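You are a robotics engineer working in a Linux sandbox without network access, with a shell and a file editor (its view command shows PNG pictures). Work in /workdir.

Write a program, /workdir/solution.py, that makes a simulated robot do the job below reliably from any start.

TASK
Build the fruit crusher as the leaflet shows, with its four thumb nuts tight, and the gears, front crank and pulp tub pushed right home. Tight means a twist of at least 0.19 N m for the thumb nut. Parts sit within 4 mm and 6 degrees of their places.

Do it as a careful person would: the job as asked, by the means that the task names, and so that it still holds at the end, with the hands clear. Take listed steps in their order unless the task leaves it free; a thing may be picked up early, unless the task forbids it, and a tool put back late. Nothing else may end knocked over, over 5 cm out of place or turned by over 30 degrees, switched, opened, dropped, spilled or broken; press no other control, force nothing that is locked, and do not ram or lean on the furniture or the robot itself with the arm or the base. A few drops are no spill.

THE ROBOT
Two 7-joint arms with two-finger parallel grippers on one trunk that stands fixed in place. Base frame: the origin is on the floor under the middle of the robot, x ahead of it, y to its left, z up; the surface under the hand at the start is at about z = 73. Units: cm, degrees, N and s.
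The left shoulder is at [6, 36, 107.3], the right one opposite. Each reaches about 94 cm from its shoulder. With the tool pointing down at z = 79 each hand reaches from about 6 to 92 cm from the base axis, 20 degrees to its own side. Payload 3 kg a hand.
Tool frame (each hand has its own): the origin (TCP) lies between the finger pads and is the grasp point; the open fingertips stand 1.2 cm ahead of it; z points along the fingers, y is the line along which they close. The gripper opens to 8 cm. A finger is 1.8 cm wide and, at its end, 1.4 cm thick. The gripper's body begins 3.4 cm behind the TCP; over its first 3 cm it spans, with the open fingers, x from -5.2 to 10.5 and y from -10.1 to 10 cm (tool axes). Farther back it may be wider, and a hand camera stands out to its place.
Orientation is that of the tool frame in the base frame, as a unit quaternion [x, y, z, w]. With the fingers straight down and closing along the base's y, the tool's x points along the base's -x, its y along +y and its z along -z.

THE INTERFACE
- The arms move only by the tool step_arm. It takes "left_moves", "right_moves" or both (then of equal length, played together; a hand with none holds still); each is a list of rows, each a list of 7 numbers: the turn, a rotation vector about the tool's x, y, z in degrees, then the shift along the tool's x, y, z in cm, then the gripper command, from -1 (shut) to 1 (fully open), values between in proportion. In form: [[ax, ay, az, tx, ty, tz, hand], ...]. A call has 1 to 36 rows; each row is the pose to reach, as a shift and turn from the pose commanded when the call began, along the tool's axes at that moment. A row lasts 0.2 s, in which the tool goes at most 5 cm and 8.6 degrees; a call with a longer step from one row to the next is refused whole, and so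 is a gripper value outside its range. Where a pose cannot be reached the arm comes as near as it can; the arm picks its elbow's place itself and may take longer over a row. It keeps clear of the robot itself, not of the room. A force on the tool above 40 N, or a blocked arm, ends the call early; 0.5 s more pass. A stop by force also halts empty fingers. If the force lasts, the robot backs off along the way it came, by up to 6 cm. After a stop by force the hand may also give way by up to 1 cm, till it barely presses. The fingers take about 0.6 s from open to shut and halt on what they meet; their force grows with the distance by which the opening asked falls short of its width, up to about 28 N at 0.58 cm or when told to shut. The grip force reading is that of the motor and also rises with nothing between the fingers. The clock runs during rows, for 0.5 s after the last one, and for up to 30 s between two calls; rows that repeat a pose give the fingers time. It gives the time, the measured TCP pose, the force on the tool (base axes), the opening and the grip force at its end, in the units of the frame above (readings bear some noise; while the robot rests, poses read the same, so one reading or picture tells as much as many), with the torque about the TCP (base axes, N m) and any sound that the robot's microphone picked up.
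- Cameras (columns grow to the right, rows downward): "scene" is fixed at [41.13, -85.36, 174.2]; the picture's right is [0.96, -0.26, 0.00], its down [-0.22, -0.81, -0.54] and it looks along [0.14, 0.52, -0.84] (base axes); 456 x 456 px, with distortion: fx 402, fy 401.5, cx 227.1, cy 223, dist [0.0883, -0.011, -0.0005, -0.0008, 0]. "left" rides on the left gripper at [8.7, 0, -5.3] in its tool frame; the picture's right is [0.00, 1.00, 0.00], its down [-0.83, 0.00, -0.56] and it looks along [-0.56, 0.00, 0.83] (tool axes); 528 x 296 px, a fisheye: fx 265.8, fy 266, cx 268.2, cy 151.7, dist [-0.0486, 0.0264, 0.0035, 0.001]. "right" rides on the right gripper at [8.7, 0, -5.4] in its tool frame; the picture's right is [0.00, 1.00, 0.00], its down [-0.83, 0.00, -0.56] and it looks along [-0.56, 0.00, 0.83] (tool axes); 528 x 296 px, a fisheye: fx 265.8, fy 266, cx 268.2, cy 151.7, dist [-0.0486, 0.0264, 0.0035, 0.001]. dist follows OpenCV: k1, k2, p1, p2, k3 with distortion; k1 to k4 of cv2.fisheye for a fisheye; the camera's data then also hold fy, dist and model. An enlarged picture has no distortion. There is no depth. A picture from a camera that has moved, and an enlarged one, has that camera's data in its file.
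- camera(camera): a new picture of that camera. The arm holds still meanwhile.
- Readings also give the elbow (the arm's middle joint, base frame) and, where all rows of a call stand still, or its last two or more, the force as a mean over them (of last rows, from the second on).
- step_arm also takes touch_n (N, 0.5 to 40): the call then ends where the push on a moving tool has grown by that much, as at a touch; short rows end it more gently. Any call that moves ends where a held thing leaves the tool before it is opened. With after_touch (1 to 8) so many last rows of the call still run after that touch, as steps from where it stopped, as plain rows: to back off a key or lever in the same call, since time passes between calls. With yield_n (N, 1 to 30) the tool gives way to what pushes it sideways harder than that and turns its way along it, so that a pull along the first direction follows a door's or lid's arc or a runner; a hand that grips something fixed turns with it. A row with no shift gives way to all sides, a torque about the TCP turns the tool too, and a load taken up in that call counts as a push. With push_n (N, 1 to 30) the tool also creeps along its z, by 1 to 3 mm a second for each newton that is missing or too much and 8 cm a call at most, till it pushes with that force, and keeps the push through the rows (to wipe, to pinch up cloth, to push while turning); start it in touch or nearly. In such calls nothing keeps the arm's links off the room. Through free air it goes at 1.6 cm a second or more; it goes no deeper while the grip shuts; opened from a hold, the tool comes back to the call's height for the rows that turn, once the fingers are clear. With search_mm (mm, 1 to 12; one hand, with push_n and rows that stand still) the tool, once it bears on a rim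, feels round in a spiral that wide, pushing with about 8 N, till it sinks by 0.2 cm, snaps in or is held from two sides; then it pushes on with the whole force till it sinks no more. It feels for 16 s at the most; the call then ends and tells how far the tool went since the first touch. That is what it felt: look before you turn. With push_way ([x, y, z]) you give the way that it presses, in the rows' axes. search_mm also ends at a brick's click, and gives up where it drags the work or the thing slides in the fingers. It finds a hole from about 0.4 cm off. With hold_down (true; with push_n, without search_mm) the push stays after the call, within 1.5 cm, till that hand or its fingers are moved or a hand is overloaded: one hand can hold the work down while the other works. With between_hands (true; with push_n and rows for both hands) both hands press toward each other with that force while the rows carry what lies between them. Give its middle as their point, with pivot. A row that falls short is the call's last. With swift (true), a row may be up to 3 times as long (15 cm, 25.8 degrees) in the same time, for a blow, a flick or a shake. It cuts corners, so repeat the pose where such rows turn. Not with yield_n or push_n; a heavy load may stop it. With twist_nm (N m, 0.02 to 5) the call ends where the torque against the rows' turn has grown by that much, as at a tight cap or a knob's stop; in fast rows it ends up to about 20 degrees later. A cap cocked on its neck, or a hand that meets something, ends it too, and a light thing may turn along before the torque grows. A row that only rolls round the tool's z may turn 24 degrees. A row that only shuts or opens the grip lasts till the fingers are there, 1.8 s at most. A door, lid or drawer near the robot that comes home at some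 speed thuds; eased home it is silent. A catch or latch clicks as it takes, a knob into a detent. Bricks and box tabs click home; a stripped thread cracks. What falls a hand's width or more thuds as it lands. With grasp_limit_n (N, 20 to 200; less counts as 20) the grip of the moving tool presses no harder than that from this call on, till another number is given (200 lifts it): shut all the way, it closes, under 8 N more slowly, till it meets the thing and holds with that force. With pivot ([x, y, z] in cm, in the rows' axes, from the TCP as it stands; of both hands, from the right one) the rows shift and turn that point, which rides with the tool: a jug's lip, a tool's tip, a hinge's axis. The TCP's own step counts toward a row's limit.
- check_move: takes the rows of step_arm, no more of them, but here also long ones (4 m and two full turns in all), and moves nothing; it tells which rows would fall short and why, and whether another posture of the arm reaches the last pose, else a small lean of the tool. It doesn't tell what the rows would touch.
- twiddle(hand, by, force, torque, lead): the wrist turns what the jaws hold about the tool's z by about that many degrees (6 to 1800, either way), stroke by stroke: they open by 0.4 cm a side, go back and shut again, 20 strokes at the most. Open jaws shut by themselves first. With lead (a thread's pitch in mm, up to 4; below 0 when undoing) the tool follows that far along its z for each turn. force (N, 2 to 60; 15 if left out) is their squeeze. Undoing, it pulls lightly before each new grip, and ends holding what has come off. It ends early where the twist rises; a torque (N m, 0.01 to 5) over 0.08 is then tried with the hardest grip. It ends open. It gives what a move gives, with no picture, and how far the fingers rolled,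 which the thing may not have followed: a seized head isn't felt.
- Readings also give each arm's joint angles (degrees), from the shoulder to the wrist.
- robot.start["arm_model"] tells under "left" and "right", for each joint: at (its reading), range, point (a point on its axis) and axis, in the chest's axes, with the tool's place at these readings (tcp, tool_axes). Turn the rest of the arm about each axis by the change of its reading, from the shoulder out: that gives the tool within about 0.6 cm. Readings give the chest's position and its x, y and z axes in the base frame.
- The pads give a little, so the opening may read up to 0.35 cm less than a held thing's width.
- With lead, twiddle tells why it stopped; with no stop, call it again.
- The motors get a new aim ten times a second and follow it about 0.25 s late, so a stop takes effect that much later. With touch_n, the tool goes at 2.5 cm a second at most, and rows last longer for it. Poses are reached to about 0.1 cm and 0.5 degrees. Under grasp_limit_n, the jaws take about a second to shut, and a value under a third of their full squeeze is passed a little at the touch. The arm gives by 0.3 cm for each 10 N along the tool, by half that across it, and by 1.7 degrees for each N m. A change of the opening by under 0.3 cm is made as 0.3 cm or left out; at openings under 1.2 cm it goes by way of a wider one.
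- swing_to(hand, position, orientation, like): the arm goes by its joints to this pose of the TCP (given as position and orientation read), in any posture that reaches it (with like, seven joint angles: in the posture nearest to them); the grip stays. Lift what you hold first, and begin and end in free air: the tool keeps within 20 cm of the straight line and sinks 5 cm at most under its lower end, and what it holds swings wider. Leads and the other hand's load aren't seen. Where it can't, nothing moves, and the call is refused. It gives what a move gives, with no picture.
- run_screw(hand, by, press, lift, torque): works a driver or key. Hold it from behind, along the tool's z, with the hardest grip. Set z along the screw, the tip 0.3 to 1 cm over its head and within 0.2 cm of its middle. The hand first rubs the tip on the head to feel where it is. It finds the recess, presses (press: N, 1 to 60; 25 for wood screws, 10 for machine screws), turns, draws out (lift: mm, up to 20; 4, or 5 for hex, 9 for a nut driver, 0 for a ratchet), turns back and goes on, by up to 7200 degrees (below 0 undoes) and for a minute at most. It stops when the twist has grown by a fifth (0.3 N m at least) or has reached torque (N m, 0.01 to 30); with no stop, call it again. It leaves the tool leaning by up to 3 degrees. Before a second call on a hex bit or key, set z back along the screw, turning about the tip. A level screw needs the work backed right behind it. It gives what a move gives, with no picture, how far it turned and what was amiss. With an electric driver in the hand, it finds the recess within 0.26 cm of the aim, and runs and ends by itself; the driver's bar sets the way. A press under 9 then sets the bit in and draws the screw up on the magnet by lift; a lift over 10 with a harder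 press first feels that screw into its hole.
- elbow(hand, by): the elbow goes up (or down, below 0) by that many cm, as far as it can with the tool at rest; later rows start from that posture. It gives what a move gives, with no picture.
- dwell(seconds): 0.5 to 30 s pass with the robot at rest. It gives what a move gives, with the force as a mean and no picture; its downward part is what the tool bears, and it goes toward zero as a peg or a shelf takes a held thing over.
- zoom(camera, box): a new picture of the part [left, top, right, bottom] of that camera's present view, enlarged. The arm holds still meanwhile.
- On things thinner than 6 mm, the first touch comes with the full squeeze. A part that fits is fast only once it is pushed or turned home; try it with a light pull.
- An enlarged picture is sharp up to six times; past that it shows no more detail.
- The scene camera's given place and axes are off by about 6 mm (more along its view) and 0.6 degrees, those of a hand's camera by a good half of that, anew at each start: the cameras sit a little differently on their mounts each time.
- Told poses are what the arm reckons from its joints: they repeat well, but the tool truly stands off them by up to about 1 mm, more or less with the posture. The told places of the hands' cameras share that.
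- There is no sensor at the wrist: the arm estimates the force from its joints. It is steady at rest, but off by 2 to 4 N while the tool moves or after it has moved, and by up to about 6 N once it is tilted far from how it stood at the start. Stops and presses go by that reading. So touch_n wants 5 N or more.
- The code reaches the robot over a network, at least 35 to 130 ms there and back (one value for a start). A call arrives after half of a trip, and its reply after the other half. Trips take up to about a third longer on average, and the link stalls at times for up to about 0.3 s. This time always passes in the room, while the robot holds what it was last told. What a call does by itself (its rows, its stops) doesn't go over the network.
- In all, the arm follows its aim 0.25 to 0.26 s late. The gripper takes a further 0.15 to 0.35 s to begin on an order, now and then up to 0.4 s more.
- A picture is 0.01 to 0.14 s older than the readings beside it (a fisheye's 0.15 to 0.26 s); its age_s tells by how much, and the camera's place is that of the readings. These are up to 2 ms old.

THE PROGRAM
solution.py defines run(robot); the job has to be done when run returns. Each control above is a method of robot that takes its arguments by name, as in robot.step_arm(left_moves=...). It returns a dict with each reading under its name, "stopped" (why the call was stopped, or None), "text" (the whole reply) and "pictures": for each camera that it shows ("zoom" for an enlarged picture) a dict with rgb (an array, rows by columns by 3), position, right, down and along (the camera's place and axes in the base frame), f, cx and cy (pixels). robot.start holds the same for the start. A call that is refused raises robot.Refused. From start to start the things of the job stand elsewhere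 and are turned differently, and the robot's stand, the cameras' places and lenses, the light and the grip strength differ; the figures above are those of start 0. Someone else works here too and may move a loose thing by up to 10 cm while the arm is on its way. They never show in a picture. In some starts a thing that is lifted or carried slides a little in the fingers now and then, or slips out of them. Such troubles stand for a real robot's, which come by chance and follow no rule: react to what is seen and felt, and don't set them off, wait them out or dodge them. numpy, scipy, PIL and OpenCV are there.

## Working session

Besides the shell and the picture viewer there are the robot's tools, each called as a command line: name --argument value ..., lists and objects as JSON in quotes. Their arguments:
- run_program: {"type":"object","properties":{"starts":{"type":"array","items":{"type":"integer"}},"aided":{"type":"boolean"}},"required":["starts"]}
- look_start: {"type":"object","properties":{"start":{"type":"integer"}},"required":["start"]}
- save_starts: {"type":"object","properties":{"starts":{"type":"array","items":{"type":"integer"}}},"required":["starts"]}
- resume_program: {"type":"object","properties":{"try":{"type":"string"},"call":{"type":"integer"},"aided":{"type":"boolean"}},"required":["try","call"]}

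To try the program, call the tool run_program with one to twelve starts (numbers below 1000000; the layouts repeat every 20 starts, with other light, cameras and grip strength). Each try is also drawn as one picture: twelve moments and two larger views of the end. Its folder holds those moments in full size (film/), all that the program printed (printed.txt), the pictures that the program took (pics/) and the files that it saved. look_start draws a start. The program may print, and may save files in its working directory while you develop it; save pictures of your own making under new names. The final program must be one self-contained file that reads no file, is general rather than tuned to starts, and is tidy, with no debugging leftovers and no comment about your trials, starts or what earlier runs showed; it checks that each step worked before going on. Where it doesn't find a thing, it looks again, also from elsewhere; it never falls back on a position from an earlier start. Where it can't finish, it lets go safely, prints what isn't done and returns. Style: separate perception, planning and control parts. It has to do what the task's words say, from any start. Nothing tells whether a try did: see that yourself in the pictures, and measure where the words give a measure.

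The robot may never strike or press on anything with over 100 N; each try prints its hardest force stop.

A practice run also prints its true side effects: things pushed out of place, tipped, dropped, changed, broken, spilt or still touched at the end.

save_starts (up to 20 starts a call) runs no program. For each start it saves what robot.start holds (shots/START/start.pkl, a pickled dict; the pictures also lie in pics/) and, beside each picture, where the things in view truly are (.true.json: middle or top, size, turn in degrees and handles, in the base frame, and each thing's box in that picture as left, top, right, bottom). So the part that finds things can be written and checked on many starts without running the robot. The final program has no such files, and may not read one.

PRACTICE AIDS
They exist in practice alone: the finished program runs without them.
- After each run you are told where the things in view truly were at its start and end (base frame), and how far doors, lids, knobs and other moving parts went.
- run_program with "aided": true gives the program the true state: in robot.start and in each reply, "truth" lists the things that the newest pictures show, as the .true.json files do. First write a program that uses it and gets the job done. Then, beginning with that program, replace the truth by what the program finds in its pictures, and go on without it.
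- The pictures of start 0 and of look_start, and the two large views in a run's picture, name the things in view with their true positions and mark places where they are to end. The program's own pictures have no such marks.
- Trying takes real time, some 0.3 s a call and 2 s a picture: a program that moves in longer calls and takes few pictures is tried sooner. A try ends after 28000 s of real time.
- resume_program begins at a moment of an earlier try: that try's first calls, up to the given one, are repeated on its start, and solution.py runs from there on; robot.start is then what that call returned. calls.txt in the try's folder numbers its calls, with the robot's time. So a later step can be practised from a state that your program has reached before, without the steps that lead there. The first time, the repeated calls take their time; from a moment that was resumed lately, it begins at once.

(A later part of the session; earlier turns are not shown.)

```bash
cd /workdir && cat src/42_plan.py
```

```text
def tilted(yaw, lean=0):
    """The tool's attitude from above.

    At yaw 0 the jaws close along y and the camera is toward -x; `lean` raises the camera.
    """
    return turn(Z, yaw) @ turn(Y, lean) @ POINTING_DOWN


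def hold(point, yaw, lean=0):
    """The tool's pose with the middle of its pads at a point."""
    return shift(*point) @ tilted(yaw, lean) @ shift(z=-PAD_MIDDLE)


def leeway(arm, obstacles, poses):
    """For each tool pose, the joints' room in degrees.

    It counts for less where the forearm comes near a thing or the other shoulder, and where
    the arm has failed to get before.
    """
    poses, kinematics = np.array(poses), arm.kinematics
    joints, room = kinematics.solve(poses)
    balls = kinematics.forearm(joints)
    to_shoulder = np.linalg.norm(balls - kinematics.shoulder * [1, -1, 1], axis=2).min(axis=1)
    room = np.minimum(room, 6 * np.minimum(obstacles.forearm_room(balls), to_shoulder - 20))
    for missed in arm.missed:
        room -= 25 * (np.abs(poses - missed) < [0.3, 0.3, 0.3, 3]).all(axis=(1, 2))
    return room


def viewpoints(arm, obstacles, target, distance, yaw, lean):
    """Clear, reachable tool poses that aim the camera at a point, nearest to the wish first."""
    lens = apply(arm.mount, [0, 0, distance])
    changes = sorted(itertools.product(range(-90, 91, 30), range(-40, 41, 10)),
                     key=lambda change: abs(change[0]) + 2 * abs(change[1]))
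    poses = [shift(*target) @ tilted(yaw + swing, lean + tip) @ shift(*-lens)
             for swing, tip in changes if -35 <= lean + tip <= 45]
    for pose, room in zip(poses, leeway(arm, obstacles, poses)):
        if room > 8 and obstacles.clearance(hand_bodies(pose, 8)) >= 3:
            yield pose


Grip = collections.namedtuple("Grip", "pose width cost", defaults=[0])
Move = collections.namedtuple("Move", "cost thing arm grip symmetry goal")
Stroke = collections.namedtuple("Stroke", "cost thing arm opening path")

PAD_MIDDLE, HOVER, SPARE_OPENING, HANG = 0.33, 7.5, 1.2, 60
STATIONS = {"right": [(-12, -4), (-14, -22), (-8, -38), (14, -38), (24, -24), (16, -4)],
            "left": [(16, 20), (14, 46), (-8, 46), (-10, 26), (-14, 8)]}
AS_IT_LIES = [np.eye(4)]
HALF_TURNS = [np.eye(4), turn(Z, 180)]
QUARTER_ROLLS = [turn(Y, angle) for angle in range(0, 360, 90)]
SYMMETRIES = {
    "block": HALF_TURNS, "hopper": HALF_TURNS, "crank": AS_IT_LIES, "tub": AS_IT_LIES,
    "roller": [roll @ turn(Y, play) for roll in QUARTER_ROLLS for play in (0, 7.5, -7.5, 17, -17)],
    "bar": [half @ turn(X, angle) for half in HALF_TURNS for angle in (0, 180)],
    "gear": [half @ roll for half in HALF_TURNS for roll in QUARTER_ROLLS],
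    "nut": [turn(Z, angle) for angle in range(0, 360, 30)]}
# Grips with which a part can go to its seat.
FITTING_GRIPS = {
    "block": [Grip(hold((0, 0, 0.57), yaw, lean), 2.5, abs(lean) / 30)
              for yaw in (0, 180) for lean in (0, 15, -15, 30)],
    "roller": [Grip(hold((0, -8.35, 0), 90, lean), 0.9, (lean + 18) / 9) for lean in (-18, -9, 0)],
    "bar": [Grip(hold((x, 0, 0.66 + abs(lean) / 130), yaw, lean), 1.68, abs(x) / 3 + abs(lean) / 30)
            for x in (0, 2.6, -2.6) for yaw in (0, 180) for lean in (0, 15, -15)],
    "nut": [Grip(hold((0, 0, 1.35), yaw, lean), 2.64, abs(lean) / 2)
            for yaw in range(0, 360, 30) for lean in (0, 6, -6)],
    "gear": [Grip(turn(Y, roll) @ hold((0, 0, 1.75), yaw), 1.39)
             for roll in (0, 15, -15, 30) for yaw in (0, 180)],
    "crank": [Grip(turn(Y, flip) @ hold((0, -1.25, 0.1), yaw), 2.19, yaw > 90)
              for flip in (0, 180) for yaw in (90, 270)],
    "hopper": [Grip(hold((x, y, 7.2), yaw + 90 * (y == 0), lean), 0.3, abs(lean) / 30)
               for x, y in ((0, 6.85), (0, -6.85), (7.35, 0), (-7.35, 0))
               for yaw in (0, 180) for lean in (0, 20)],
    "tub": [Grip(hold((-8.7, 0, 3.6), yaw, lean), 2.4, abs(lean) / 30)
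            for yaw in (0, 180) for lean in (0, 15, -15)]}
# Where else a part can be pinched to shift it: a point, the way the jaws close, and the width.
PINCHES = {
    "block": [((0, 0, 0), Y, 2.5), ((0, 0.9, 0), X, 3.3), ((0, -0.9, 0), X, 3.3),
              ((0, 0, 0), (1.65, 1.25, 0), 4.14), ((0, 0, 0), (1.65, -1.25, 0), 4.14),
              ((1, 0, 0), Z, 2.6), ((-1, 0, 0), Z, 2.6)],
    "roller": [((0, 0, 0), apply(turn(Y, roll), X), 4.96) for roll in range(0, 180, 30)],
    "bar": [((x, 0, 0), Y, 1.68) for x in (0, 3, -3, 5, -5, 7, -7, 8.5, -8.5, 9.2, -9.2)],
    "nut": [((0, 0, 0), Z, 3.2)]
    + [((0, 0, 0.9), apply(turn(Z, yaw), X), 2.64) for yaw in range(0, 180, 30)],
    "gear": [((0, 0, 0), Y, 1.39)]
    + [((0, 0, 0), apply(turn(Y, roll), X), 5.9) for roll in range(0, 180, 30)],
    "crank": [((0, -1.25, 0), X, 2.19), ((7, -4.6, 0), X, 2.14), ((3.5, -2.62, 0), Y, 0.55)],
    "hopper": [((0, side * 6.85, 7.2), Y, 0.3) for side in SIGNS]
    + [((side * 7.35, 0, 7.2), X, 0.3) for side in SIGNS],
    "tub": [((-8.7, 0, 3.6), Y, 2.4), ((6.25, 0, 4.2), X, 0.3)]
    + [((-0.8, side * 4.15, 4.2), Y, 0.3) for side in SIGNS]}
# How far from upright a part can be let go so that it still falls upright.
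TIPPING = {"block": 31, "nut": 10, "gear": 8}


def slant(kind, pose):
    """How far a block, a nut or a gear is tipped from standing upright."""
    height = np.hypot(pose[2, 0], pose[2, 2]) if kind == "gear" else pose[2, 2]
    return np.degrees(np.arccos(np.clip(height, -1, 1)))


def carrying_grips(thing, level, leans=(0, 7, -7, 15, -15, 22, -22, 30, 42)):
    """Grips from above on a part, however it lies."""
    grips = []
    top = bounds(thing.shape, thing.pose)[1][2]
    for point, closing, width in PINCHES[thing.kind]:
        point, closing = apply(thing.pose, point), unit(thing.pose[:3, :3] @ closing)
        point[2] = max(point[2], top - max(1.3, width / 2))
        lever = np.linalg.norm((point - thing.middle)[:2])
        for side, lean in itertools.product(SIGNS, leans):
            tool = hold(point, heading(closing) + 90 * side, lean)
            tool[2, 3] += max(0, level + 0.2 - bounds(FINGER, tool)[0][2])
            if abs(closing[2]) < 0.27:
                grips.append(Grip(inverse(thing.pose) @ tool, width, lever / 4 + width / 3))
    return grips


def way_out(kind, grip, pose):
    """The poses through which a part is lifted.

    A roller held by its square is too heavy to stay level, so it is swung up to hang.
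    """
    if kind != "roller" or grip.width > 1:
        return [shift(z=height) @ pose for height in (2.5, 5)]
    hinge = shift(*apply(pose, [0, 6.1, 0]) - 0.65 * Z) @ turn(Z, heading(pose[:3, 1]) - 90)
    swing = [shift(z=tilt / HANG) @ hinge @ turn(X, -tilt) @ inverse(hinge) @ pose
             for tilt in np.linspace(0, HANG, 7)[1:]]
    return swing + [shift(z=4) @ swing[-1]]


def pushes(point, way, run_up, attitudes):
    """For each attitude, tool poses that come down and then drive the fingertips to a point."""
    paths = []
    for attitude in attitudes:
        corners = PAD.corners * [1, 0, 1]
        tip = corners[np.argmax(apply(attitude, corners) @ (way - Z))]
        end = shift(*point) @ attitude @ shift(*-tip)
        start = shift(*-run_up * way) @ end
        paths.append([shift(z=5) @ start, start, end])
    return paths


def cheapest(plans):
    return min(filter(None, plans), key=lambda plan: plan.cost, default=None)


class Planner:
    """Chooses which arm works on which part, and how."""

    def __init__(self, scene, arms):
        self.scene, self.arms = scene, arms

    def _obstacles(self, thing):
        return Obstacles(self.scene.level, self.scene.bodies(thing))

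    @staticmethod
    def _strain(arm, obstacles, paths):
        """For each list of tool poses, a cost for nearness to the arm's limits; inf if beyond."""
        room = leeway(arm, obstacles, [pose for path in paths for pose in path])
        room = np.minimum.reduceat(room, np.cumsum([0] + [len(path) for path in paths[:-1]]))
        return np.where(room > 2, 1.5 * (1 - np.minimum(room, 24) / 24) ** 2, np.inf)

    @staticmethod
    def _tightness(obstacles, path, opening, least):
        """A cost for how near the hand comes to things.

        It is inf if a finger is nearer than `least`, or the rest nearer than twice that.
        """
        room = 1.0
        for shape, pose in (body for tool in path for body in hand_bodies(tool, opening)):
            berth = 0 if shape is FINGER else least
            room = obstacles.clearance([(shape, pose)], room + berth, table=False) - berth
            height = bounds(shape, pose)[0][2] - obstacles.level
            if room <= least or height < (0 if shape is FINGER else 0.5):
                return np.inf
        return 2 * (1 - room)

    def move(self, thing, pose, symmetries, grips, goals):
        """The cheapest way of taking a part from a pose to one of the goals, or None.

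        A goal is a list of the part's poses on its way in; it is let go at the last one.
        """
        picks, puts = {}, {}
        for (g, grip), (s, symmetry) in itertools.product(enumerate(grips), enumerate(symmetries)):
            tool = pose @ symmetry @ grip.pose
            if tool[2, 2] < -0.45:
                lift = way_out(thing.kind, grip, pose @ symmetry)
                picks[g, s] = [tool, tool @ shift(z=-3), tool @ shift(z=-HOVER),
                               lift[-1] @ grip.pose, shift(z=5) @ lift[-1] @ grip.pose]
        for g, (k, goal) in itertools.product({g for g, _ in picks}, enumerate(goals)):
            if (goal[-1] @ grips[g].pose)[2, 2] < -0.45:
                puts[g, k] = [step @ grips[g].pose for step in goal[::-1]]
                puts[g, k].append(puts[g, k][0] @ shift(z=-4))
        if not puts:
            return None
        obstacles = self._obstacles(thing)

        @functools.cache
        def tightness(g, index, picking):
            if picking:
                return self._tightness(obstacles, picks[g, index], grips[g].width + SPARE_OPENING, 0.15)
            return self._tightness(obstacles, puts[g, index], grips[g].width + 0.3, 0)

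        options = []
        for arm in self.arms:
            pick_strain = dict(zip(picks, self._strain(arm, obstacles, list(picks.values()))))
            put_strain = dict(zip(puts, self._strain(arm, obstacles, list(puts.values()))))
            for (g, s), k in itertools.product(picks, range(len(goals))):
                if np.isfinite(strain := pick_strain[g, s] + put_strain.get((g, k), np.inf)):
                    first, last = picks[g, s][0], puts[g, k][0]
                    distance, angle = gap(first, last)
                    leaning = 2 + first[2, 2] + last[2, 2]
                    cost = grips[g].cost + strain + distance / 100 + angle / 400 + 6 * leaning
                    options.append((cost, g, s, k, arm))
        best = Move(np.inf, *[None] * 5)
        for cost, g, s, k, arm in sorted(options, key=lambda option: option[0]):
            for index, picking in ((s, True), (k, False)):
                if cost < best.cost:
                    cost += tightness(g, index, picking)
            if cost < best.cost:
                best = Move(cost, thing, arm, grips[g], symmetries[s], goals[k])
        return best if best.thing else None

    def stroke(self, thing, paths, opening):
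        """The best of several paths of the empty hand, given in the frame's axes, or None."""
        placed = [[self.scene.frame @ blend(start, end, part) for start, end in zip(path, path[1:])
                   for part in (0, 0.33, 0.67, 1)] for path in paths]
        obstacles = self._obstacles(thing)
        costs = [self._tightness(obstacles, path, opening, 0.05) + 0.5 * rank / len(paths)
                 for rank, path in enumerate(placed)]
        return cheapest(Stroke(cost, thing, arm, opening, path) for arm in self.arms
                        for path, cost in zip(paths, costs + self._strain(arm, obstacles, placed))
                        if np.isfinite(cost))

    def resting_places(self, thing, attitude):
        """For free spots on the table, the roomiest and handiest first: the ways to set it there."""
        scene, shape = self.scene, thing.shape
        spots = apply(scene.frame, [(x, y, 0) for x in range(-24, 31, 2) for y in range(-50, 61, 2)])
        spots = spots[outside_by(scene.ground, spots) < 0]
        room = np.full(len(spots), 13.0)
        for other, pose in scene.bodies(thing):
            for corners in (apply(pose, solid) for solid in other.solids):
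                below_hand = corners[:, 2].max() < scene.level + 4.2
                room = np.minimum(room, outside_by(ConvexHull(corners[:, :2]), spots) + 7 * below_hand)
        costs = np.linalg.norm(spots - thing.middle, axis=1) / 15 - room
        for arm in self.arms:
            reach = np.linalg.norm((spots - arm.kinematics.shoulder)[:, :2], axis=1)
            costs += np.maximum(np.abs(reach - 53) - 18, 0) / 3
        centred = shift(*-apply(attitude, shape.middle)[:2], -bounds(shape, attitude)[0][2]) @ attitude
        obstacles = self._obstacles(thing)
        for spot in distinct(spots[np.argsort(costs)], 3, 40):
            poses = [shift(*spot[:2], scene.level) @ turn(Z, yaw) @ centred for yaw in range(0, 360, 30)]
            yield [pose for pose in poses
                   if outside_by(scene.ground, apply(pose, shape.corners)).max() < 1.5
                   and obstacles.clearance([(shape, pose)], 2, table=False) >= 2]

    def put_away(self, thing, arm, grip, origin):
        """The poses through which an arm can set down the part that it took from `origin`."""
        obstacles = self._obstacles(thing)
        for poses in itertools.chain([[origin]], self.resting_places(thing, origin)):
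            for pose in poses:
                goal = [*way_out(thing.kind, grip, pose)[::-1], pose]
                path = [step @ grip.pose for step in goal]
                if np.isfinite(self._strain(arm, obstacles, [path])[0]) and np.isfinite(
                        self._tightness(obstacles, [shift(z=0.5) @ tool for tool in path],
                                        grip.width + 0.8, 0.2)):
                    return goal
        return [shift(z=5) @ origin, origin]

    def reaches(self, kind, *places):
        """Whether one arm can hold a part, in the usual grip, at all these places on the frame."""
        path = [self.scene.frame @ place @ FITTING_GRIPS[kind][0].pose for place in places]
        return any(arm.kinematics.solve(path)[1].min() > 2 for arm in self.arms)

    def to_seat(self, thing, pose, way_in):
        return self.move(thing, pose, SYMMETRIES[thing.kind], FITTING_GRIPS[thing.kind], [way_in])

    def can_lift(self, thing, pose, grips):
        return self.move(thing, pose, AS_IT_LIES, grips, [[pose]]) is not None

    def relay(self, thing, way_in):
        """A move that sets a part down where it can be taken to its seat from, or None."""
        grips = carrying_grips(thing, self.scene.level)
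        if not self.can_lift(thing, thing.pose, grips):
            return None
        found = []
        attitude = thing.pose if thing.kind in ("roller", "gear", "crank") else np.eye(4)
        for poses in self.resting_places(thing, attitude):
            for pose in poses:
                onward = self.to_seat(thing, pose, way_in)
                first = onward and self.move(thing, thing.pose, AS_IT_LIES, grips,
                                             [[shift(z=3) @ pose, pose]])
                if first:
                    found.append(first._replace(cost=first.cost + onward.cost))
            if len(found) >= 8:
                break
        return cheapest(found)

    def turn_over(self, thing):
        """A move that tips a fallen part upright or, if it is upside down, onto its side. Or None."""
        kind, table = thing.kind, Obstacles(self.scene.level, [])

        def clears_table(grip, pose):
            lowered = shift(z=table.level - bounds(thing.shape, pose)[0][2]) @ pose
            return np.isfinite(self._tightness(table, [lowered @ grip.pose], grip.width, 0))

        grips = [grip for grip in carrying_grips(thing, table.level, range(-36, 63, 3))
                 if clears_table(grip, thing.pose)]
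        aim = 90 if slant(kind, thing.pose) > 135 else 0
        tippings = [(miss + 4 * grip.cost, grip, attitude) for grip in grips
                    for angle in (90, 83, 76, 68, 60, -60, -68, -76, -83, -90)
                    for attitude in [turn((thing.pose @ grip.pose)[:3, 1], angle) @ thing.pose]
                    if (miss := abs(slant(kind, attitude) - aim)) < (31 if aim else TIPPING[kind])
                    and clears_table(grip, attitude)]
        for _, grip, attitude in sorted(tippings, key=lambda tipping: tipping[0]):
            if self.can_lift(thing, thing.pose, [grip]):
                spots = itertools.islice(self.resting_places(thing, attitude), 12)
                goals = [[shift(z=3) @ pose, pose] for poses in spots for pose in poses]
                if move := self.move(thing, thing.pose, AS_IT_LIES, [grip], goals):
                    return move
        return self.bring_out(thing)

    def bring_out(self, thing):
        """A move that takes a part, as it lies, to where there is more room. Or None."""
        grips = carrying_grips(thing, self.scene.level)
        for poses in itertools.islice(self.resting_places(thing, thing.pose), 12):
            goals = [[shift(z=3) @ pose, pose] for pose in poses
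                     if min(np.divide(gap(pose, thing.pose), (4, 45))) > 1]
            if move := self.move(thing, thing.pose, AS_IT_LIES, grips, goals):
                return move
        return None

    def push_aside(self, thing):
        """A stroke that slides a bar sideways to where it can be gripped, or None."""
        place = inverse(self.scene.frame) @ thing.pose
        obstacles, grips = self._obstacles(thing), carrying_grips(thing, self.scene.level)
        for distance, side in itertools.product(range(2, 9), SIGNS):
            poses = [thing.pose @ shift(y=side * (distance + spare)) for spare in (-0.5, 0.5)]
            if all(obstacles.clearance([(thing.shape, pose)], 1, table=False) > 0.3
                   and self.can_lift(thing, pose, grips) for pose in poses):
                way = side * place[:3, 1]
                attitudes = [tilted(heading(way) + yaw, sign * lean) for lean in (0, 5, 9, 14, 20)
                             for yaw, sign in ((0, 1), (180, -1))]
                points = apply(place, [(x, side * (distance - 0.87), 0) for x in (0, 3, -3)]) - 0.2 * Z
                paths = [path for point in points for path in pushes(point, way, distance + 0.4, attitudes)]
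                if stroke := self.stroke(thing, paths, 8):
                    return stroke
        return None

    def straddle(self, thing):
        """A stroke that brings the jaws round a small part from wherever there is room, or None."""
        middle = apply(inverse(self.scene.frame), thing.middle) + 0.2 * Z
        tools = [hold(middle, yaw, lean) for lean in (0, 15, -15, 30) for yaw in range(0, 360, 15)]
        return self.stroke(thing, [[tool @ shift(z=-HOVER), tool] for tool in tools], 2 * thing.shape.radius + 0.3)

    def next_action(self, kind, way_in):
        """What to do first to bring a loose part to its seat, or None.

        A part that lies on the frame goes first, and so do parts far from the right arm.
        """
        things = sorted(self.scene.loose(kind), key=lambda thing: -thing.middle[1])
        things = [thing for thing in things if thing.middle[2] > self.scene.level + 9] or things
        fallen = [thing for thing in things if kind in TIPPING and slant(kind, thing.pose) > 45]
        standing = [thing for thing in things if thing not in fallen]
        direct = [move._replace(cost=move.cost - thing.middle[1] / 8) for thing in standing
                  if (move := self.to_seat(thing, thing.pose, way_in))]
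        detours = itertools.chain((self.relay(thing, way_in) for thing in standing),
                                  (self.push_aside(thing) for thing in things if kind == "bar"),
                                  map(self.turn_over, fallen),
                                  (self.straddle(thing) for thing in things if kind in TIPPING))
        return cheapest(direct) or next(filter(None, detours), None)
```

```bash
cd /workdir && cat src/50_control.py src/55_handle.py
```

```text
# ======================================================================================
# Control
# ======================================================================================

class Setback(Exception):
    """A step went wrong in a way that another attempt may mend."""


class Arm:
    """One arm with its gripper and camera."""

    ROW_CM, ROW_DEGREES, ROWS_PER_CALL = 4.8, 8.2, 20

    def __init__(self, robot, side):
        self.robot, self.side = robot, side
        start = robot.start
        chest = from_axes(start["chest position"], start["chest axes"])
        self.kinematics = Kinematics(start["arm_model"][side], chest)
        self.read(start)
        self.lens = {key: start["pictures"][side][key] for key in ("f", "cx", "cy")}
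        self.mount = inverse(self.tool) @ View(start["pictures"][side], self.tool, self.opening).told
        self.correction = np.zeros(6)
        self.jaws = min(8.0, self.opening)
        self.missed = []

    def read(self, reply):
        self.tool = shift(*reply[f"{self.side}_position"])
        self.tool[:3, :3] = Rotation.from_quat(reply[f"{self.side}_orientation"]).as_matrix()
        self.force = np.array(reply[f"{self.side}_force"], float)
        self.opening = float(reply[f"{self.side}_gripper_width"])
        self.joints = np.array(reply[f"{self.side}_joint angles"], float)
        self.stopped = reply["stopped"] or ""
        # The shoulder has two sets of angles for each posture; the flipped one is near its limits.
        self.flipped = abs(self.joints[2]) > 90
        if self.flipped:
            self.joints[:3] = wrap(self.joints[:3] * [1, -1, 1] + [180, 0, 180])

    def play(self, poses, **options):
        """Runs one row for each pose."""
        rows = [[*np.roll(to_twist(inverse(self.tool) @ pose), 3).tolist(), self.jaws / 4 - 1]
                for pose in poses]
        self.read(self.robot.step_arm(**{f"{self.side}_moves": rows}, **options))
        if "left the tool" in self.stopped:
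            raise Setback("the part slipped out of the fingers")

    def paced(self, waypoints, pace):
        """One pose a row along the waypoints, easing in and out; `pace` 1 is full speed."""
        points = [self.tool, *waypoints]
        legs = [max(np.divide(gap(a, b), (self.ROW_CM, self.ROW_DEGREES))) + 1e-6
                for a, b in zip(points, points[1:])]
        ends = np.cumsum(legs)
        count = int(np.ceil(ends[-1] / pace + 1.5))
        steps = np.minimum(1, 0.4 * np.minimum(np.arange(count) + 1, count - np.arange(count)))
        poses = []
        for reached in np.cumsum(steps) / steps.sum() * ends[-1]:
            leg = min(np.searchsorted(ends, reached), len(legs) - 1)
            poses.append(blend(points[leg + 1], points[leg], (ends[leg] - reached) / legs[leg]))
        return poses

    def short_of(self, pose):
        """How far the tool is from a pose, four degrees counting as a cm."""
        return max(np.divide(gap(self.tool, pose), (1, 4)))

    def follow(self, waypoints, pace=1.0):
        """Moves through free air."""
        poses = self.paced(waypoints, pace)
        parts = np.array_split(poses, -(-len(poses) // self.ROWS_PER_CALL))
        for part in parts:
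            self.play(self.paced(part, pace) + [part[-1]])
            if not self.stopped and self.short_of(part[-1]) > 0.5:
                self.play(self.paced(part[-1:], pace)[:36])
            if self.stopped or self.short_of(part[-1]) > (0.5 if part is parts[-1] else 3):
                self.missed.append(poses[-1])
                raise Setback(f"the {self.side} arm fell short {self.stopped}")

    def creep(self, waypoints, speed=1.0, touch=10):
        """Moves at `speed` cm/s until it meets `touch` newtons. Tells whether it got through."""
        poses = []
        for start, goal in zip([self.tool, *waypoints], waypoints):
            distance, angle = gap(start, goal)
            count = int(np.clip(np.ceil(max(distance, angle / 8) / (0.2 * speed)),
                                1, 36 // len(waypoints)))
            poses += [blend(start, goal, (k + 1) / count) for k in range(count)]
        self.play(poses, touch_n=touch)
        if not self.stopped and gap(self.tool, poses[-1])[0] > 0.25:
            self.play([self.tool @ inverse(poses[-1]) @ self.tool])
            return False
        return not self.stopped

    def close_in(self, pose):
        """Goes the last bit to a pose among things."""
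        if not self.creep([pose], 2.0) and self.short_of(pose) > 0.25:
            self.missed.append(pose)
            raise Setback("something is in the hand's way")

    def set_jaws(self, opening):
        self.jaws = float(np.clip(opening, 0, 8))
        self.play([self.tool])

    def screw(self, torque, pitch_mm, drop):
        """Runs the nut between the jaws down by `drop`. Tells whether it met the torque twice.

        The hand drifts as it twiddles, so it is set back on the nut between the rounds.
        """
        top, sunk, met = self.tool[:3, 3], 0, 0
        for _ in range(7):
            reply = self.robot.twiddle(hand=self.side, by=1260, force=15, torque=torque, lead=pitch_mm)
            self.read(reply)
            self.jaws = self.opening
            met += "torque" in self.stopped
            if met == 2 or (self.stopped and "torque" not in self.stopped):
                break
            sunk = min(drop, sunk + reply["fingers rolled"] / 360 * pitch_mm / 10)
            self.creep([shift(*top - sunk * Z - self.tool[:3, 3]) @ self.tool], 2.0)
        return met == 2

    def raise_elbow(self):
        self.read(self.robot.elbow(hand=self.side, by=30))

    def unwind(self):
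        """Swings the joints back to their usual posture. The hand must be well in the clear."""
        self.read(self.robot.swing_to(
            hand=self.side, position=self.tool[:3, 3].tolist(),
            orientation=Rotation.from_matrix(self.tool[:3, :3]).as_quat().tolist(),
            like=self.kinematics.solve([self.tool])[0][0].tolist()))

    def picture(self, point, radius):
        """An enlarged view of a ball about the point; its eye is reckoned from the tool's reading."""
        local = apply(inverse(self.tool @ self.mount), point)
        off_axis = np.arctan2(np.linalg.norm(local[:2]), local[2])
        column, row = unit(local[:2]) * off_axis * self.lens["f"] + [self.lens["cx"], self.lens["cy"]]
        half = np.clip(np.arctan2(radius, np.linalg.norm(local)) * self.lens["f"], 44, 205)
        column, row = np.clip(column, half + 1, 527 - half), np.clip(row, 9, 287)
        area = [float(v) for v in (column - half, row - 8, column + half, row + 8)]
        self.read(self.robot.dwell(seconds=0.5))
        reply = self.robot.zoom(camera=self.side, box=area)
        picture = dict(reply["pictures"]["zoom"], position=(self.tool @ self.mount)[:3, 3])
        view = View(picture, self.tool, self.opening)
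        view.pose = view.corrected(self.correction)
        keep_view(self, view)  #D
        return view


class Handler:
    """Looks at, picks up, carries and lines up things, with one arm at a time."""

    def __init__(self, robot):
        self.robot = robot
        self.left, self.right = Arm(robot, "left"), Arm(robot, "right")
        self.arm = self.left
        self.scene = Scene()
        self.planner = Planner(self.scene, [self.right, self.left])
        self.frames = {}
        self.headroom = 27
        self.load = self.grip = self.grasp = self.origin = None
        self.last_seen = []

    # ---- Moving ----

    def obstacles(self):
        return Obstacles(self.scene.level + self.headroom, self.scene.bodies(self.load))

    def movers(self, tool):
        held = [(self.load.shape, tool @ self.grasp)] if self.load else []
        return hand_bodies(tool, self.arm.opening) + held

    def travel(self, goal):
        arm = self.arm
        path = route(arm.kinematics, arm.joints, arm.tool, goal, self.movers, self.obstacles())
        arm.follow(path, 0.6 if self.load else 1.0)
        if abs(arm.joints[2]) > 30:
            arm.raise_elbow()

    def park(self):
        side = 1 if self.arm is self.left else -1
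        self.travel(hold(self.arm.kinematics.shoulder + [14, side * 40, 4], side * 60))
        if self.arm.flipped or abs(self.arm.joints[2]) > 40:
            self.arm.unwind()

    def use(self, arm):
        if arm is not self.arm or arm.flipped:
            self.park()
            self.arm = arm
            if arm in self.frames:
                self.scene.move_frame(self.frames[arm])

    def use_near(self, point):
        """Changes arms if the point is too far for the one in use."""
        def distance(arm):
            return np.linalg.norm((point - arm.kinematics.shoulder)[:2])

        self.use(self.arm if distance(self.arm) < 72 else min(self.frames, key=distance))

    # ---- Looking ----

    def look(self, target, distance, radius, yaw=None, lean=30):
        """A view of a ball about the target, or None if the arm can't get there."""
        yaw = self.arm.kinematics.bearing(target) if yaw is None else yaw
        for pose in viewpoints(self.arm, self.obstacles(), target, distance, yaw, lean):
            self.travel(pose)
            return self.arm.picture(target, radius)
        return None

    def find_frame(self):
        self.use(self.right)
        for spot in ((58, -15), (58, 15), (58, -45)):
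            wide = self.look([*spot, TABLE_Z], 50, 50, yaw=0, lean=20)
            for patch in wide.patches("green")[:2] if wide else ():
                view = self.look(wide.on_level(patch, TABLE_Z + 8), 40, 21, yaw=0)
                found = self.scene.sightings([view], Finder("frame"), 1) if view else []
                for pose, _ in found:
                    self.scene.add("frame", pose @ turn(Z, 180 * (pose[0, 0] < 0)))
                    return
        raise Setback("the frame is nowhere to be seen")

    def calibrate_camera(self):
        arm = self.arm
        target = apply(self.scene.frame, [0, 0, 10])
        bearing = arm.kinematics.bearing(target)
        side = 1 if arm is self.right else -1
        views = [self.look(target, 32, 15, bearing + side * swing, 10) for swing in (-70, 40, 150)]
        pads = []
        for opening in (6.5, 2.0):
            arm.set_jaws(opening)
            pads.append(arm.picture(apply(arm.tool, PAD_MIDDLE * Z), opening / 2 + 2.4))
        arm.set_jaws(8)
        arm.correction, self.frames[arm] = calibrate([v for v in views if v], pads, self.scene.frame)
        note('calibrated', arm.side, arm.correction, to_twist(self.frames[arm]))  #D
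        self.scene.move_frame(self.frames[arm])
        self.scene.level = np.mean([frame[2, 3] for frame in self.frames.values()])

    def overhead(self, target, swing=0):
        """A wide view from above, or None."""
        self.arm.jaws = 8
        return self.look([*target[:2], self.scene.level], 47, 26, self.arm.kinematics.bearing(target) + swing)

    def sweep(self, swing=0):
        """Views of the arm's own half of the table."""
        for spot in STATIONS[self.arm.side]:
            yield self.overhead(apply(self.scene.frame, [*spot, 0]), swing)

    def views_of(self, target, radius):
        """A view from where the hand is and then, as more are wanted, from other sides."""
        yield self.arm.picture(target, radius)
        for swing in (50, -50):
            yaw = self.arm.kinematics.bearing(target) + swing
            if view := self.look(target, max(24, 2.5 * radius), radius, yaw, 20):
                yield view

    def survey(self):
        if not self.scene.things:
            self.find_frame()
        views = []
        for arm in (self.right, self.left):
            self.use(arm)
            self.calibrate_camera()
            views += filter(None, self.sweep())
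        self.scene.take_stock(views)
        self.seek()
        self.headroom = 6.5

    def lose(self, thing):
        self.scene.things.remove(thing)
        self.last_seen.append(thing.middle)

    def search_views(self):
        """Views of the places where things were lost, then of the whole table."""
        while self.last_seen:
            place = self.last_seen.pop()
            self.use_near(place)
            for swing in (0, 70, -70):
                yield self.overhead(place, swing)
        for swing in (0, 70):
            for arm in sorted(self.frames, key=lambda arm: arm is not self.arm):
                self.use(arm)
                yield from self.sweep(swing)

    def examine(self, kind, place):
        """Looks closely, from above and from two sides, at what may be a missing thing."""
        radius = SHAPES[kind].radius + 3.5
        bearing = self.arm.kinematics.bearing(place)
        views = [self.look(place, max(26, 2.2 * radius), radius, bearing + swing, lean)
                 for swing, lean in ((0, 34), (60, 5), (-60, 5))]
        if any(views):
            self.scene.make_out(list(filter(None, views)), kind)

    def seek(self):
        """Looks for the things that the scene lacks."""
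        views, examined = filter(None, self.search_views()), collections.defaultdict(list)
        while missing := self.scene.missing():
            view = next(views, None)
            if view is None:
                raise Setback(f"no {' and no '.join(missing)} can be found")
            for kind in missing:
                for pose in self.scene.likenesses(view, kind)[:4]:
                    place = apply(pose, SHAPES[kind].middle)
                    if kind in self.scene.missing() and all(
                            np.linalg.norm(place - other) > 3 for other in examined[kind]):
                        examined[kind].append(place)
                        self.examine(kind, place)

    def locate(self, thing, view=None):
        """Measures a loose thing from close by. Tells whether it is still there."""
        view = view or self.arm.picture(thing.middle, thing.shape.radius + 1.5)
        swivel = min(4, np.degrees(0.2 / thing.shape.radius))
        slack = [0.25, 0.25, 0.06, 0.2, 3 if thing.kind in ("roller", "gear") else 0.2, swivel]
        pivot = shift(*thing.middle) @ turn(Z, heading(thing.pose[:3, 1]) - 90)
        pose, rating = search([view], thing.shape, thing.pose, slack, self.scene.bodies(thing), pivot)
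        note('locate', thing.kind, twist_between(thing.pose, pose), rating)  #D
        show(view, [(thing.shape, pose)], self.scene.bodies(thing), f'locate {rating:.2f}')  #D
        thing.pose = pose
        if rating < SURE:
            self.lose(thing)
        return rating >= SURE

    def measure_frame(self, view, *without):
        """Takes the frame's pose from a view, so that the arm's own errors drop out."""
        scene = self.scene
        scene.move_frame(self.frames[self.arm])
        pivot = shift(*self.arm.tool[:3, 3])
        pose, rating = search([view], SHAPES["frame"], scene.frame, [0.07] * 3 + [0.1] * 3,
                              scene.bodies(scene.things[0], *without), pivot)
        note('frame', twist_between(pivot, pose @ inverse(scene.frame) @ pivot), rating)  #D
        if rating > 0.35:
            scene.move_frame(pose)

    def measure_load(self, view):
        """Takes from a view how the load sits between the pads."""
        tool, load = self.arm.tool, self.load
        pivot = tool @ shift(z=PAD_MIDDLE)
        pose, rating = max((search([view], load.shape, tool @ self.grasp, slack,
                                   self.scene.bodies(load), pivot) for slack in (SNUG, SLIPPED)),
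                           key=lambda result: result[1])
        note('load', load.kind, to_twist(inverse(tool) @ pose @ self.grip.pose), rating)  #D
        show(view, [(load.shape, pose)], [], f'load {rating:.2f}')  #D
        if rating < SURE:
            raise Setback(f"the {load.kind} doesn't sit in the hand as it should")
        load.pose, self.grasp = pose, inverse(tool) @ pose

    def inspect(self, thing, slack):
        """Measures a thing on the frame. Returns its place in the frame's axes."""
        for widening, view in enumerate(self.views_of(thing.middle, thing.shape.radius + 3), 1):
            self.measure_frame(view)
            others = self.scene.bodies(thing)
            pose, rating = search([view], thing.shape, thing.pose, np.multiply(slack, widening),
                                  others, thing.pose)
            note('inspect', thing.kind, to_twist(inverse(self.scene.frame) @ pose), rating)  #D
            show(view, [(thing.shape, pose), others[0]], others[1:], f'inspect {rating:.2f}')  #D
            if rating > SURE:
                thing.pose = pose
                return inverse(self.scene.frame) @ pose
        self.lose(thing)
        raise Setback(f"the {thing.kind} is not on the frame")

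    # ---- Handling ----

    def pick(self, move):
        thing, grip = move.thing, move.grip
        self.use(move.arm)
        arm = self.arm
        arm.jaws = grip.width + SPARE_OPENING
        self.travel(thing.pose @ move.symmetry @ grip.pose @ shift(z=-HOVER))
        if not self.locate(thing):
            raise Setback(f"the {thing.kind} is not where it was")
        tool = thing.pose @ move.symmetry @ grip.pose
        arm.follow([tool @ shift(z=-4)], 0.5)
        arm.close_in(tool)
        arm.set_jaws(0)
        if not -0.5 < arm.opening - grip.width < 0.3:
            arm.set_jaws(max(arm.opening, grip.width) + 0.8)
            self.withdraw()
            self.locate(thing)
            raise Setback(f"the jaws missed the {thing.kind}")
        self.load, self.grip, self.grasp = thing, grip, inverse(grip.pose)
        self.origin = arm.tool @ self.grasp
        arm.follow([pose @ grip.pose for pose in way_out(thing.kind, grip, self.origin)], 0.25)
        between = (apply(arm.tool @ self.grasp, thing.shape.middle) + arm.tool[:3, 3]) / 2
        self.measure_load(arm.picture(between, thing.shape.radius + 1))

    def let_go(self, spare=0.8):
        """Opens the jaws and draws the hand back. Returns what it held."""
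        thing, self.load = self.load, None
        thing.pose = self.arm.tool @ self.grasp
        self.arm.set_jaws(self.grip.width + spare)
        self.withdraw()
        return thing

    def withdraw(self):
        """Draws the empty hand back along its fingers, as far as there is room."""
        arm = self.arm
        obstacles = Obstacles(self.scene.level, self.scene.bodies())
        poses = [arm.tool @ shift(z=-back) for back in (HOVER, 6, 4.5, 3)]
        roomy = [pose for pose, room in zip(poses, arm.kinematics.solve(poses)[1])
                 if room > 0 and obstacles.clearance(self.movers(pose)[2:], 0.3) >= 0.3]
        arm.follow(roomy[:1] or poses[-1:], 0.3)

    def set_down(self, goal):
        """Lowers the load onto the table through these poses."""
        tools = [pose @ inverse(self.grasp) for pose in goal]
        self.travel(tools[0])
        self.arm.creep(tools[1:], 2.0)
        if (self.arm.tool - tools[-1])[2, 3] > 0.6:
            self.arm.missed.append(tools[-1])
            raise Setback(f"there is no room to set the {self.load.kind} down")
        thing = self.let_go()
        thing.pose, thing.bore_known = goal[-1], False
        self.locate(thing)

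    def carrying_to(self, place):
        """The tool pose that has the load at a place given in the frame's axes."""
        return self.scene.frame @ place @ inverse(self.grasp)

    def line_up(self, place, focus, radius):
        """Brings the load to a place on the frame by looking at both in one view."""
        if gap(self.arm.tool, self.carrying_to(place))[0] > 1:
            self.scene.move_frame(self.frames[self.arm])
            self.travel(self.carrying_to(shift(z=1.5) @ place))
        for tolerance in (0.25, 0.25, 0.35, 0.5, 0.5):
            view = self.arm.picture(apply(self.scene.frame, focus), radius)
            self.measure_load(view)
            self.measure_frame(view)
            show(view, [(self.load.shape, self.load.pose), self.scene.bodies()[0]], self.scene.bodies(self.load)[1:], 'line up')  #D
            goal = self.carrying_to(place)
            distance, angle = gap(self.arm.tool, goal)
            note('line up', twist_between(self.arm.tool, goal))  #D
            if max(distance, angle / 6) < tolerance:
                return
            self.arm.creep([goal], 2.0)
        raise Setback(f"the {self.load.kind} can't be lined up")

    def slide(self, *places, speed=0.8, touch=9):
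        """Eases the load through places on the frame. Returns how far off the last one it ends."""
        self.arm.creep([self.carrying_to(place) for place in places], speed, touch)
        note('slide', to_twist(inverse(self.scene.frame @ places[-1]) @ self.arm.tool @ self.grasp), self.arm.stopped)  #D
        return (inverse(self.scene.frame) @ self.arm.tool @ self.grasp - places[-1])[:3, 3]

    def ease_in(self, entry, way, run_up, depth, focus, radius, force=9):
        """Slides the load `depth` past the place where it begins to engage, feeling round a snag."""
        def along(distance, aside=np.zeros(3)):
            return shift(*distance * way + aside) @ entry

        across = np.eye(3)[way == 0]
        for reach in (0, 0.12, 0.22):
            self.line_up(along(-run_up), focus, radius)
            for aside in ring(reach, 0, 6 if reach else 1, 150 * reach)[:, :2] @ across:
                self.slide(along(-0.3, aside), speed=1.2)
                if self.slide(along(0.55, aside), speed=0.5) @ way > -0.25:
                    rest = self.slide(along(depth, aside / 2), speed=11 / force, touch=force)
                    if rest @ way > -0.2 - force / 60:
                        return
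                self.slide(along(-0.3, aside), speed=1.5, touch=25)
            self.slide(along(-run_up), speed=1.5, touch=25)
        raise Setback(f"the {self.load.kind} won't go in")

    def begin(self, stroke):
        """Brings the empty hand down to the start of a stroke. Returns the stroke's other poses."""
        if stroke is None:
            raise Setback("the hand can't get at the part")
        self.use(stroke.arm)
        self.arm.jaws = stroke.opening
        above, *poses = (self.scene.frame @ pose for pose in stroke.path)
        self.travel(above)
        self.arm.close_in(poses[0])
        return poses

    def pinch(self, stroke):
        """Shuts the jaws on a thing for a moment."""
        self.begin(stroke)
        self.arm.set_jaws(0)
        self.arm.set_jaws(stroke.opening)
        self.withdraw()

    def shove(self, stroke, force=0):
        """Pushes along a stroke; with a force, on past its end until that force is met.

        Returns how far short of the end it stopped, and whether a force stopped it.
        """
        start, end = self.begin(stroke)
        arm, way = self.arm, unit((end - start)[:3, 3])
        if force:
            arm.creep([shift(*-0.3 * way) @ end], 1.5, 8)
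            met = not arm.creep([shift(*1.8 * way) @ end], 0.45, force)
        else:
            met = not arm.creep([end], 1.5, 15)
        short = (end - arm.tool)[:3, 3] @ way
        note('shoved', short, arm.force, met)  #D
        arm.play([shift(*-back * way) @ arm.tool for back in (0.4, 0.8)])
        self.withdraw()
        return short, met

    def recover(self):
        """Gets the hand empty and clear after a setback."""
        arm, load = self.arm, self.load
        arm.read(self.robot.dwell(seconds=1))
        if load and arm.opening < max(0.05, self.grip.width - 0.9):
            load.pose, self.load = arm.tool @ self.grasp, None
            self.lose(load)
        if self.obstacles().clearance(self.movers(arm.tool)) < 2:
            arm.creep([shift(z=4) @ arm.tool], 2.5, 25)
        if self.load:
            grip = self.grip._replace(pose=inverse(self.grasp))
            self.set_down(self.planner.put_away(load, arm, grip, self.origin))
```

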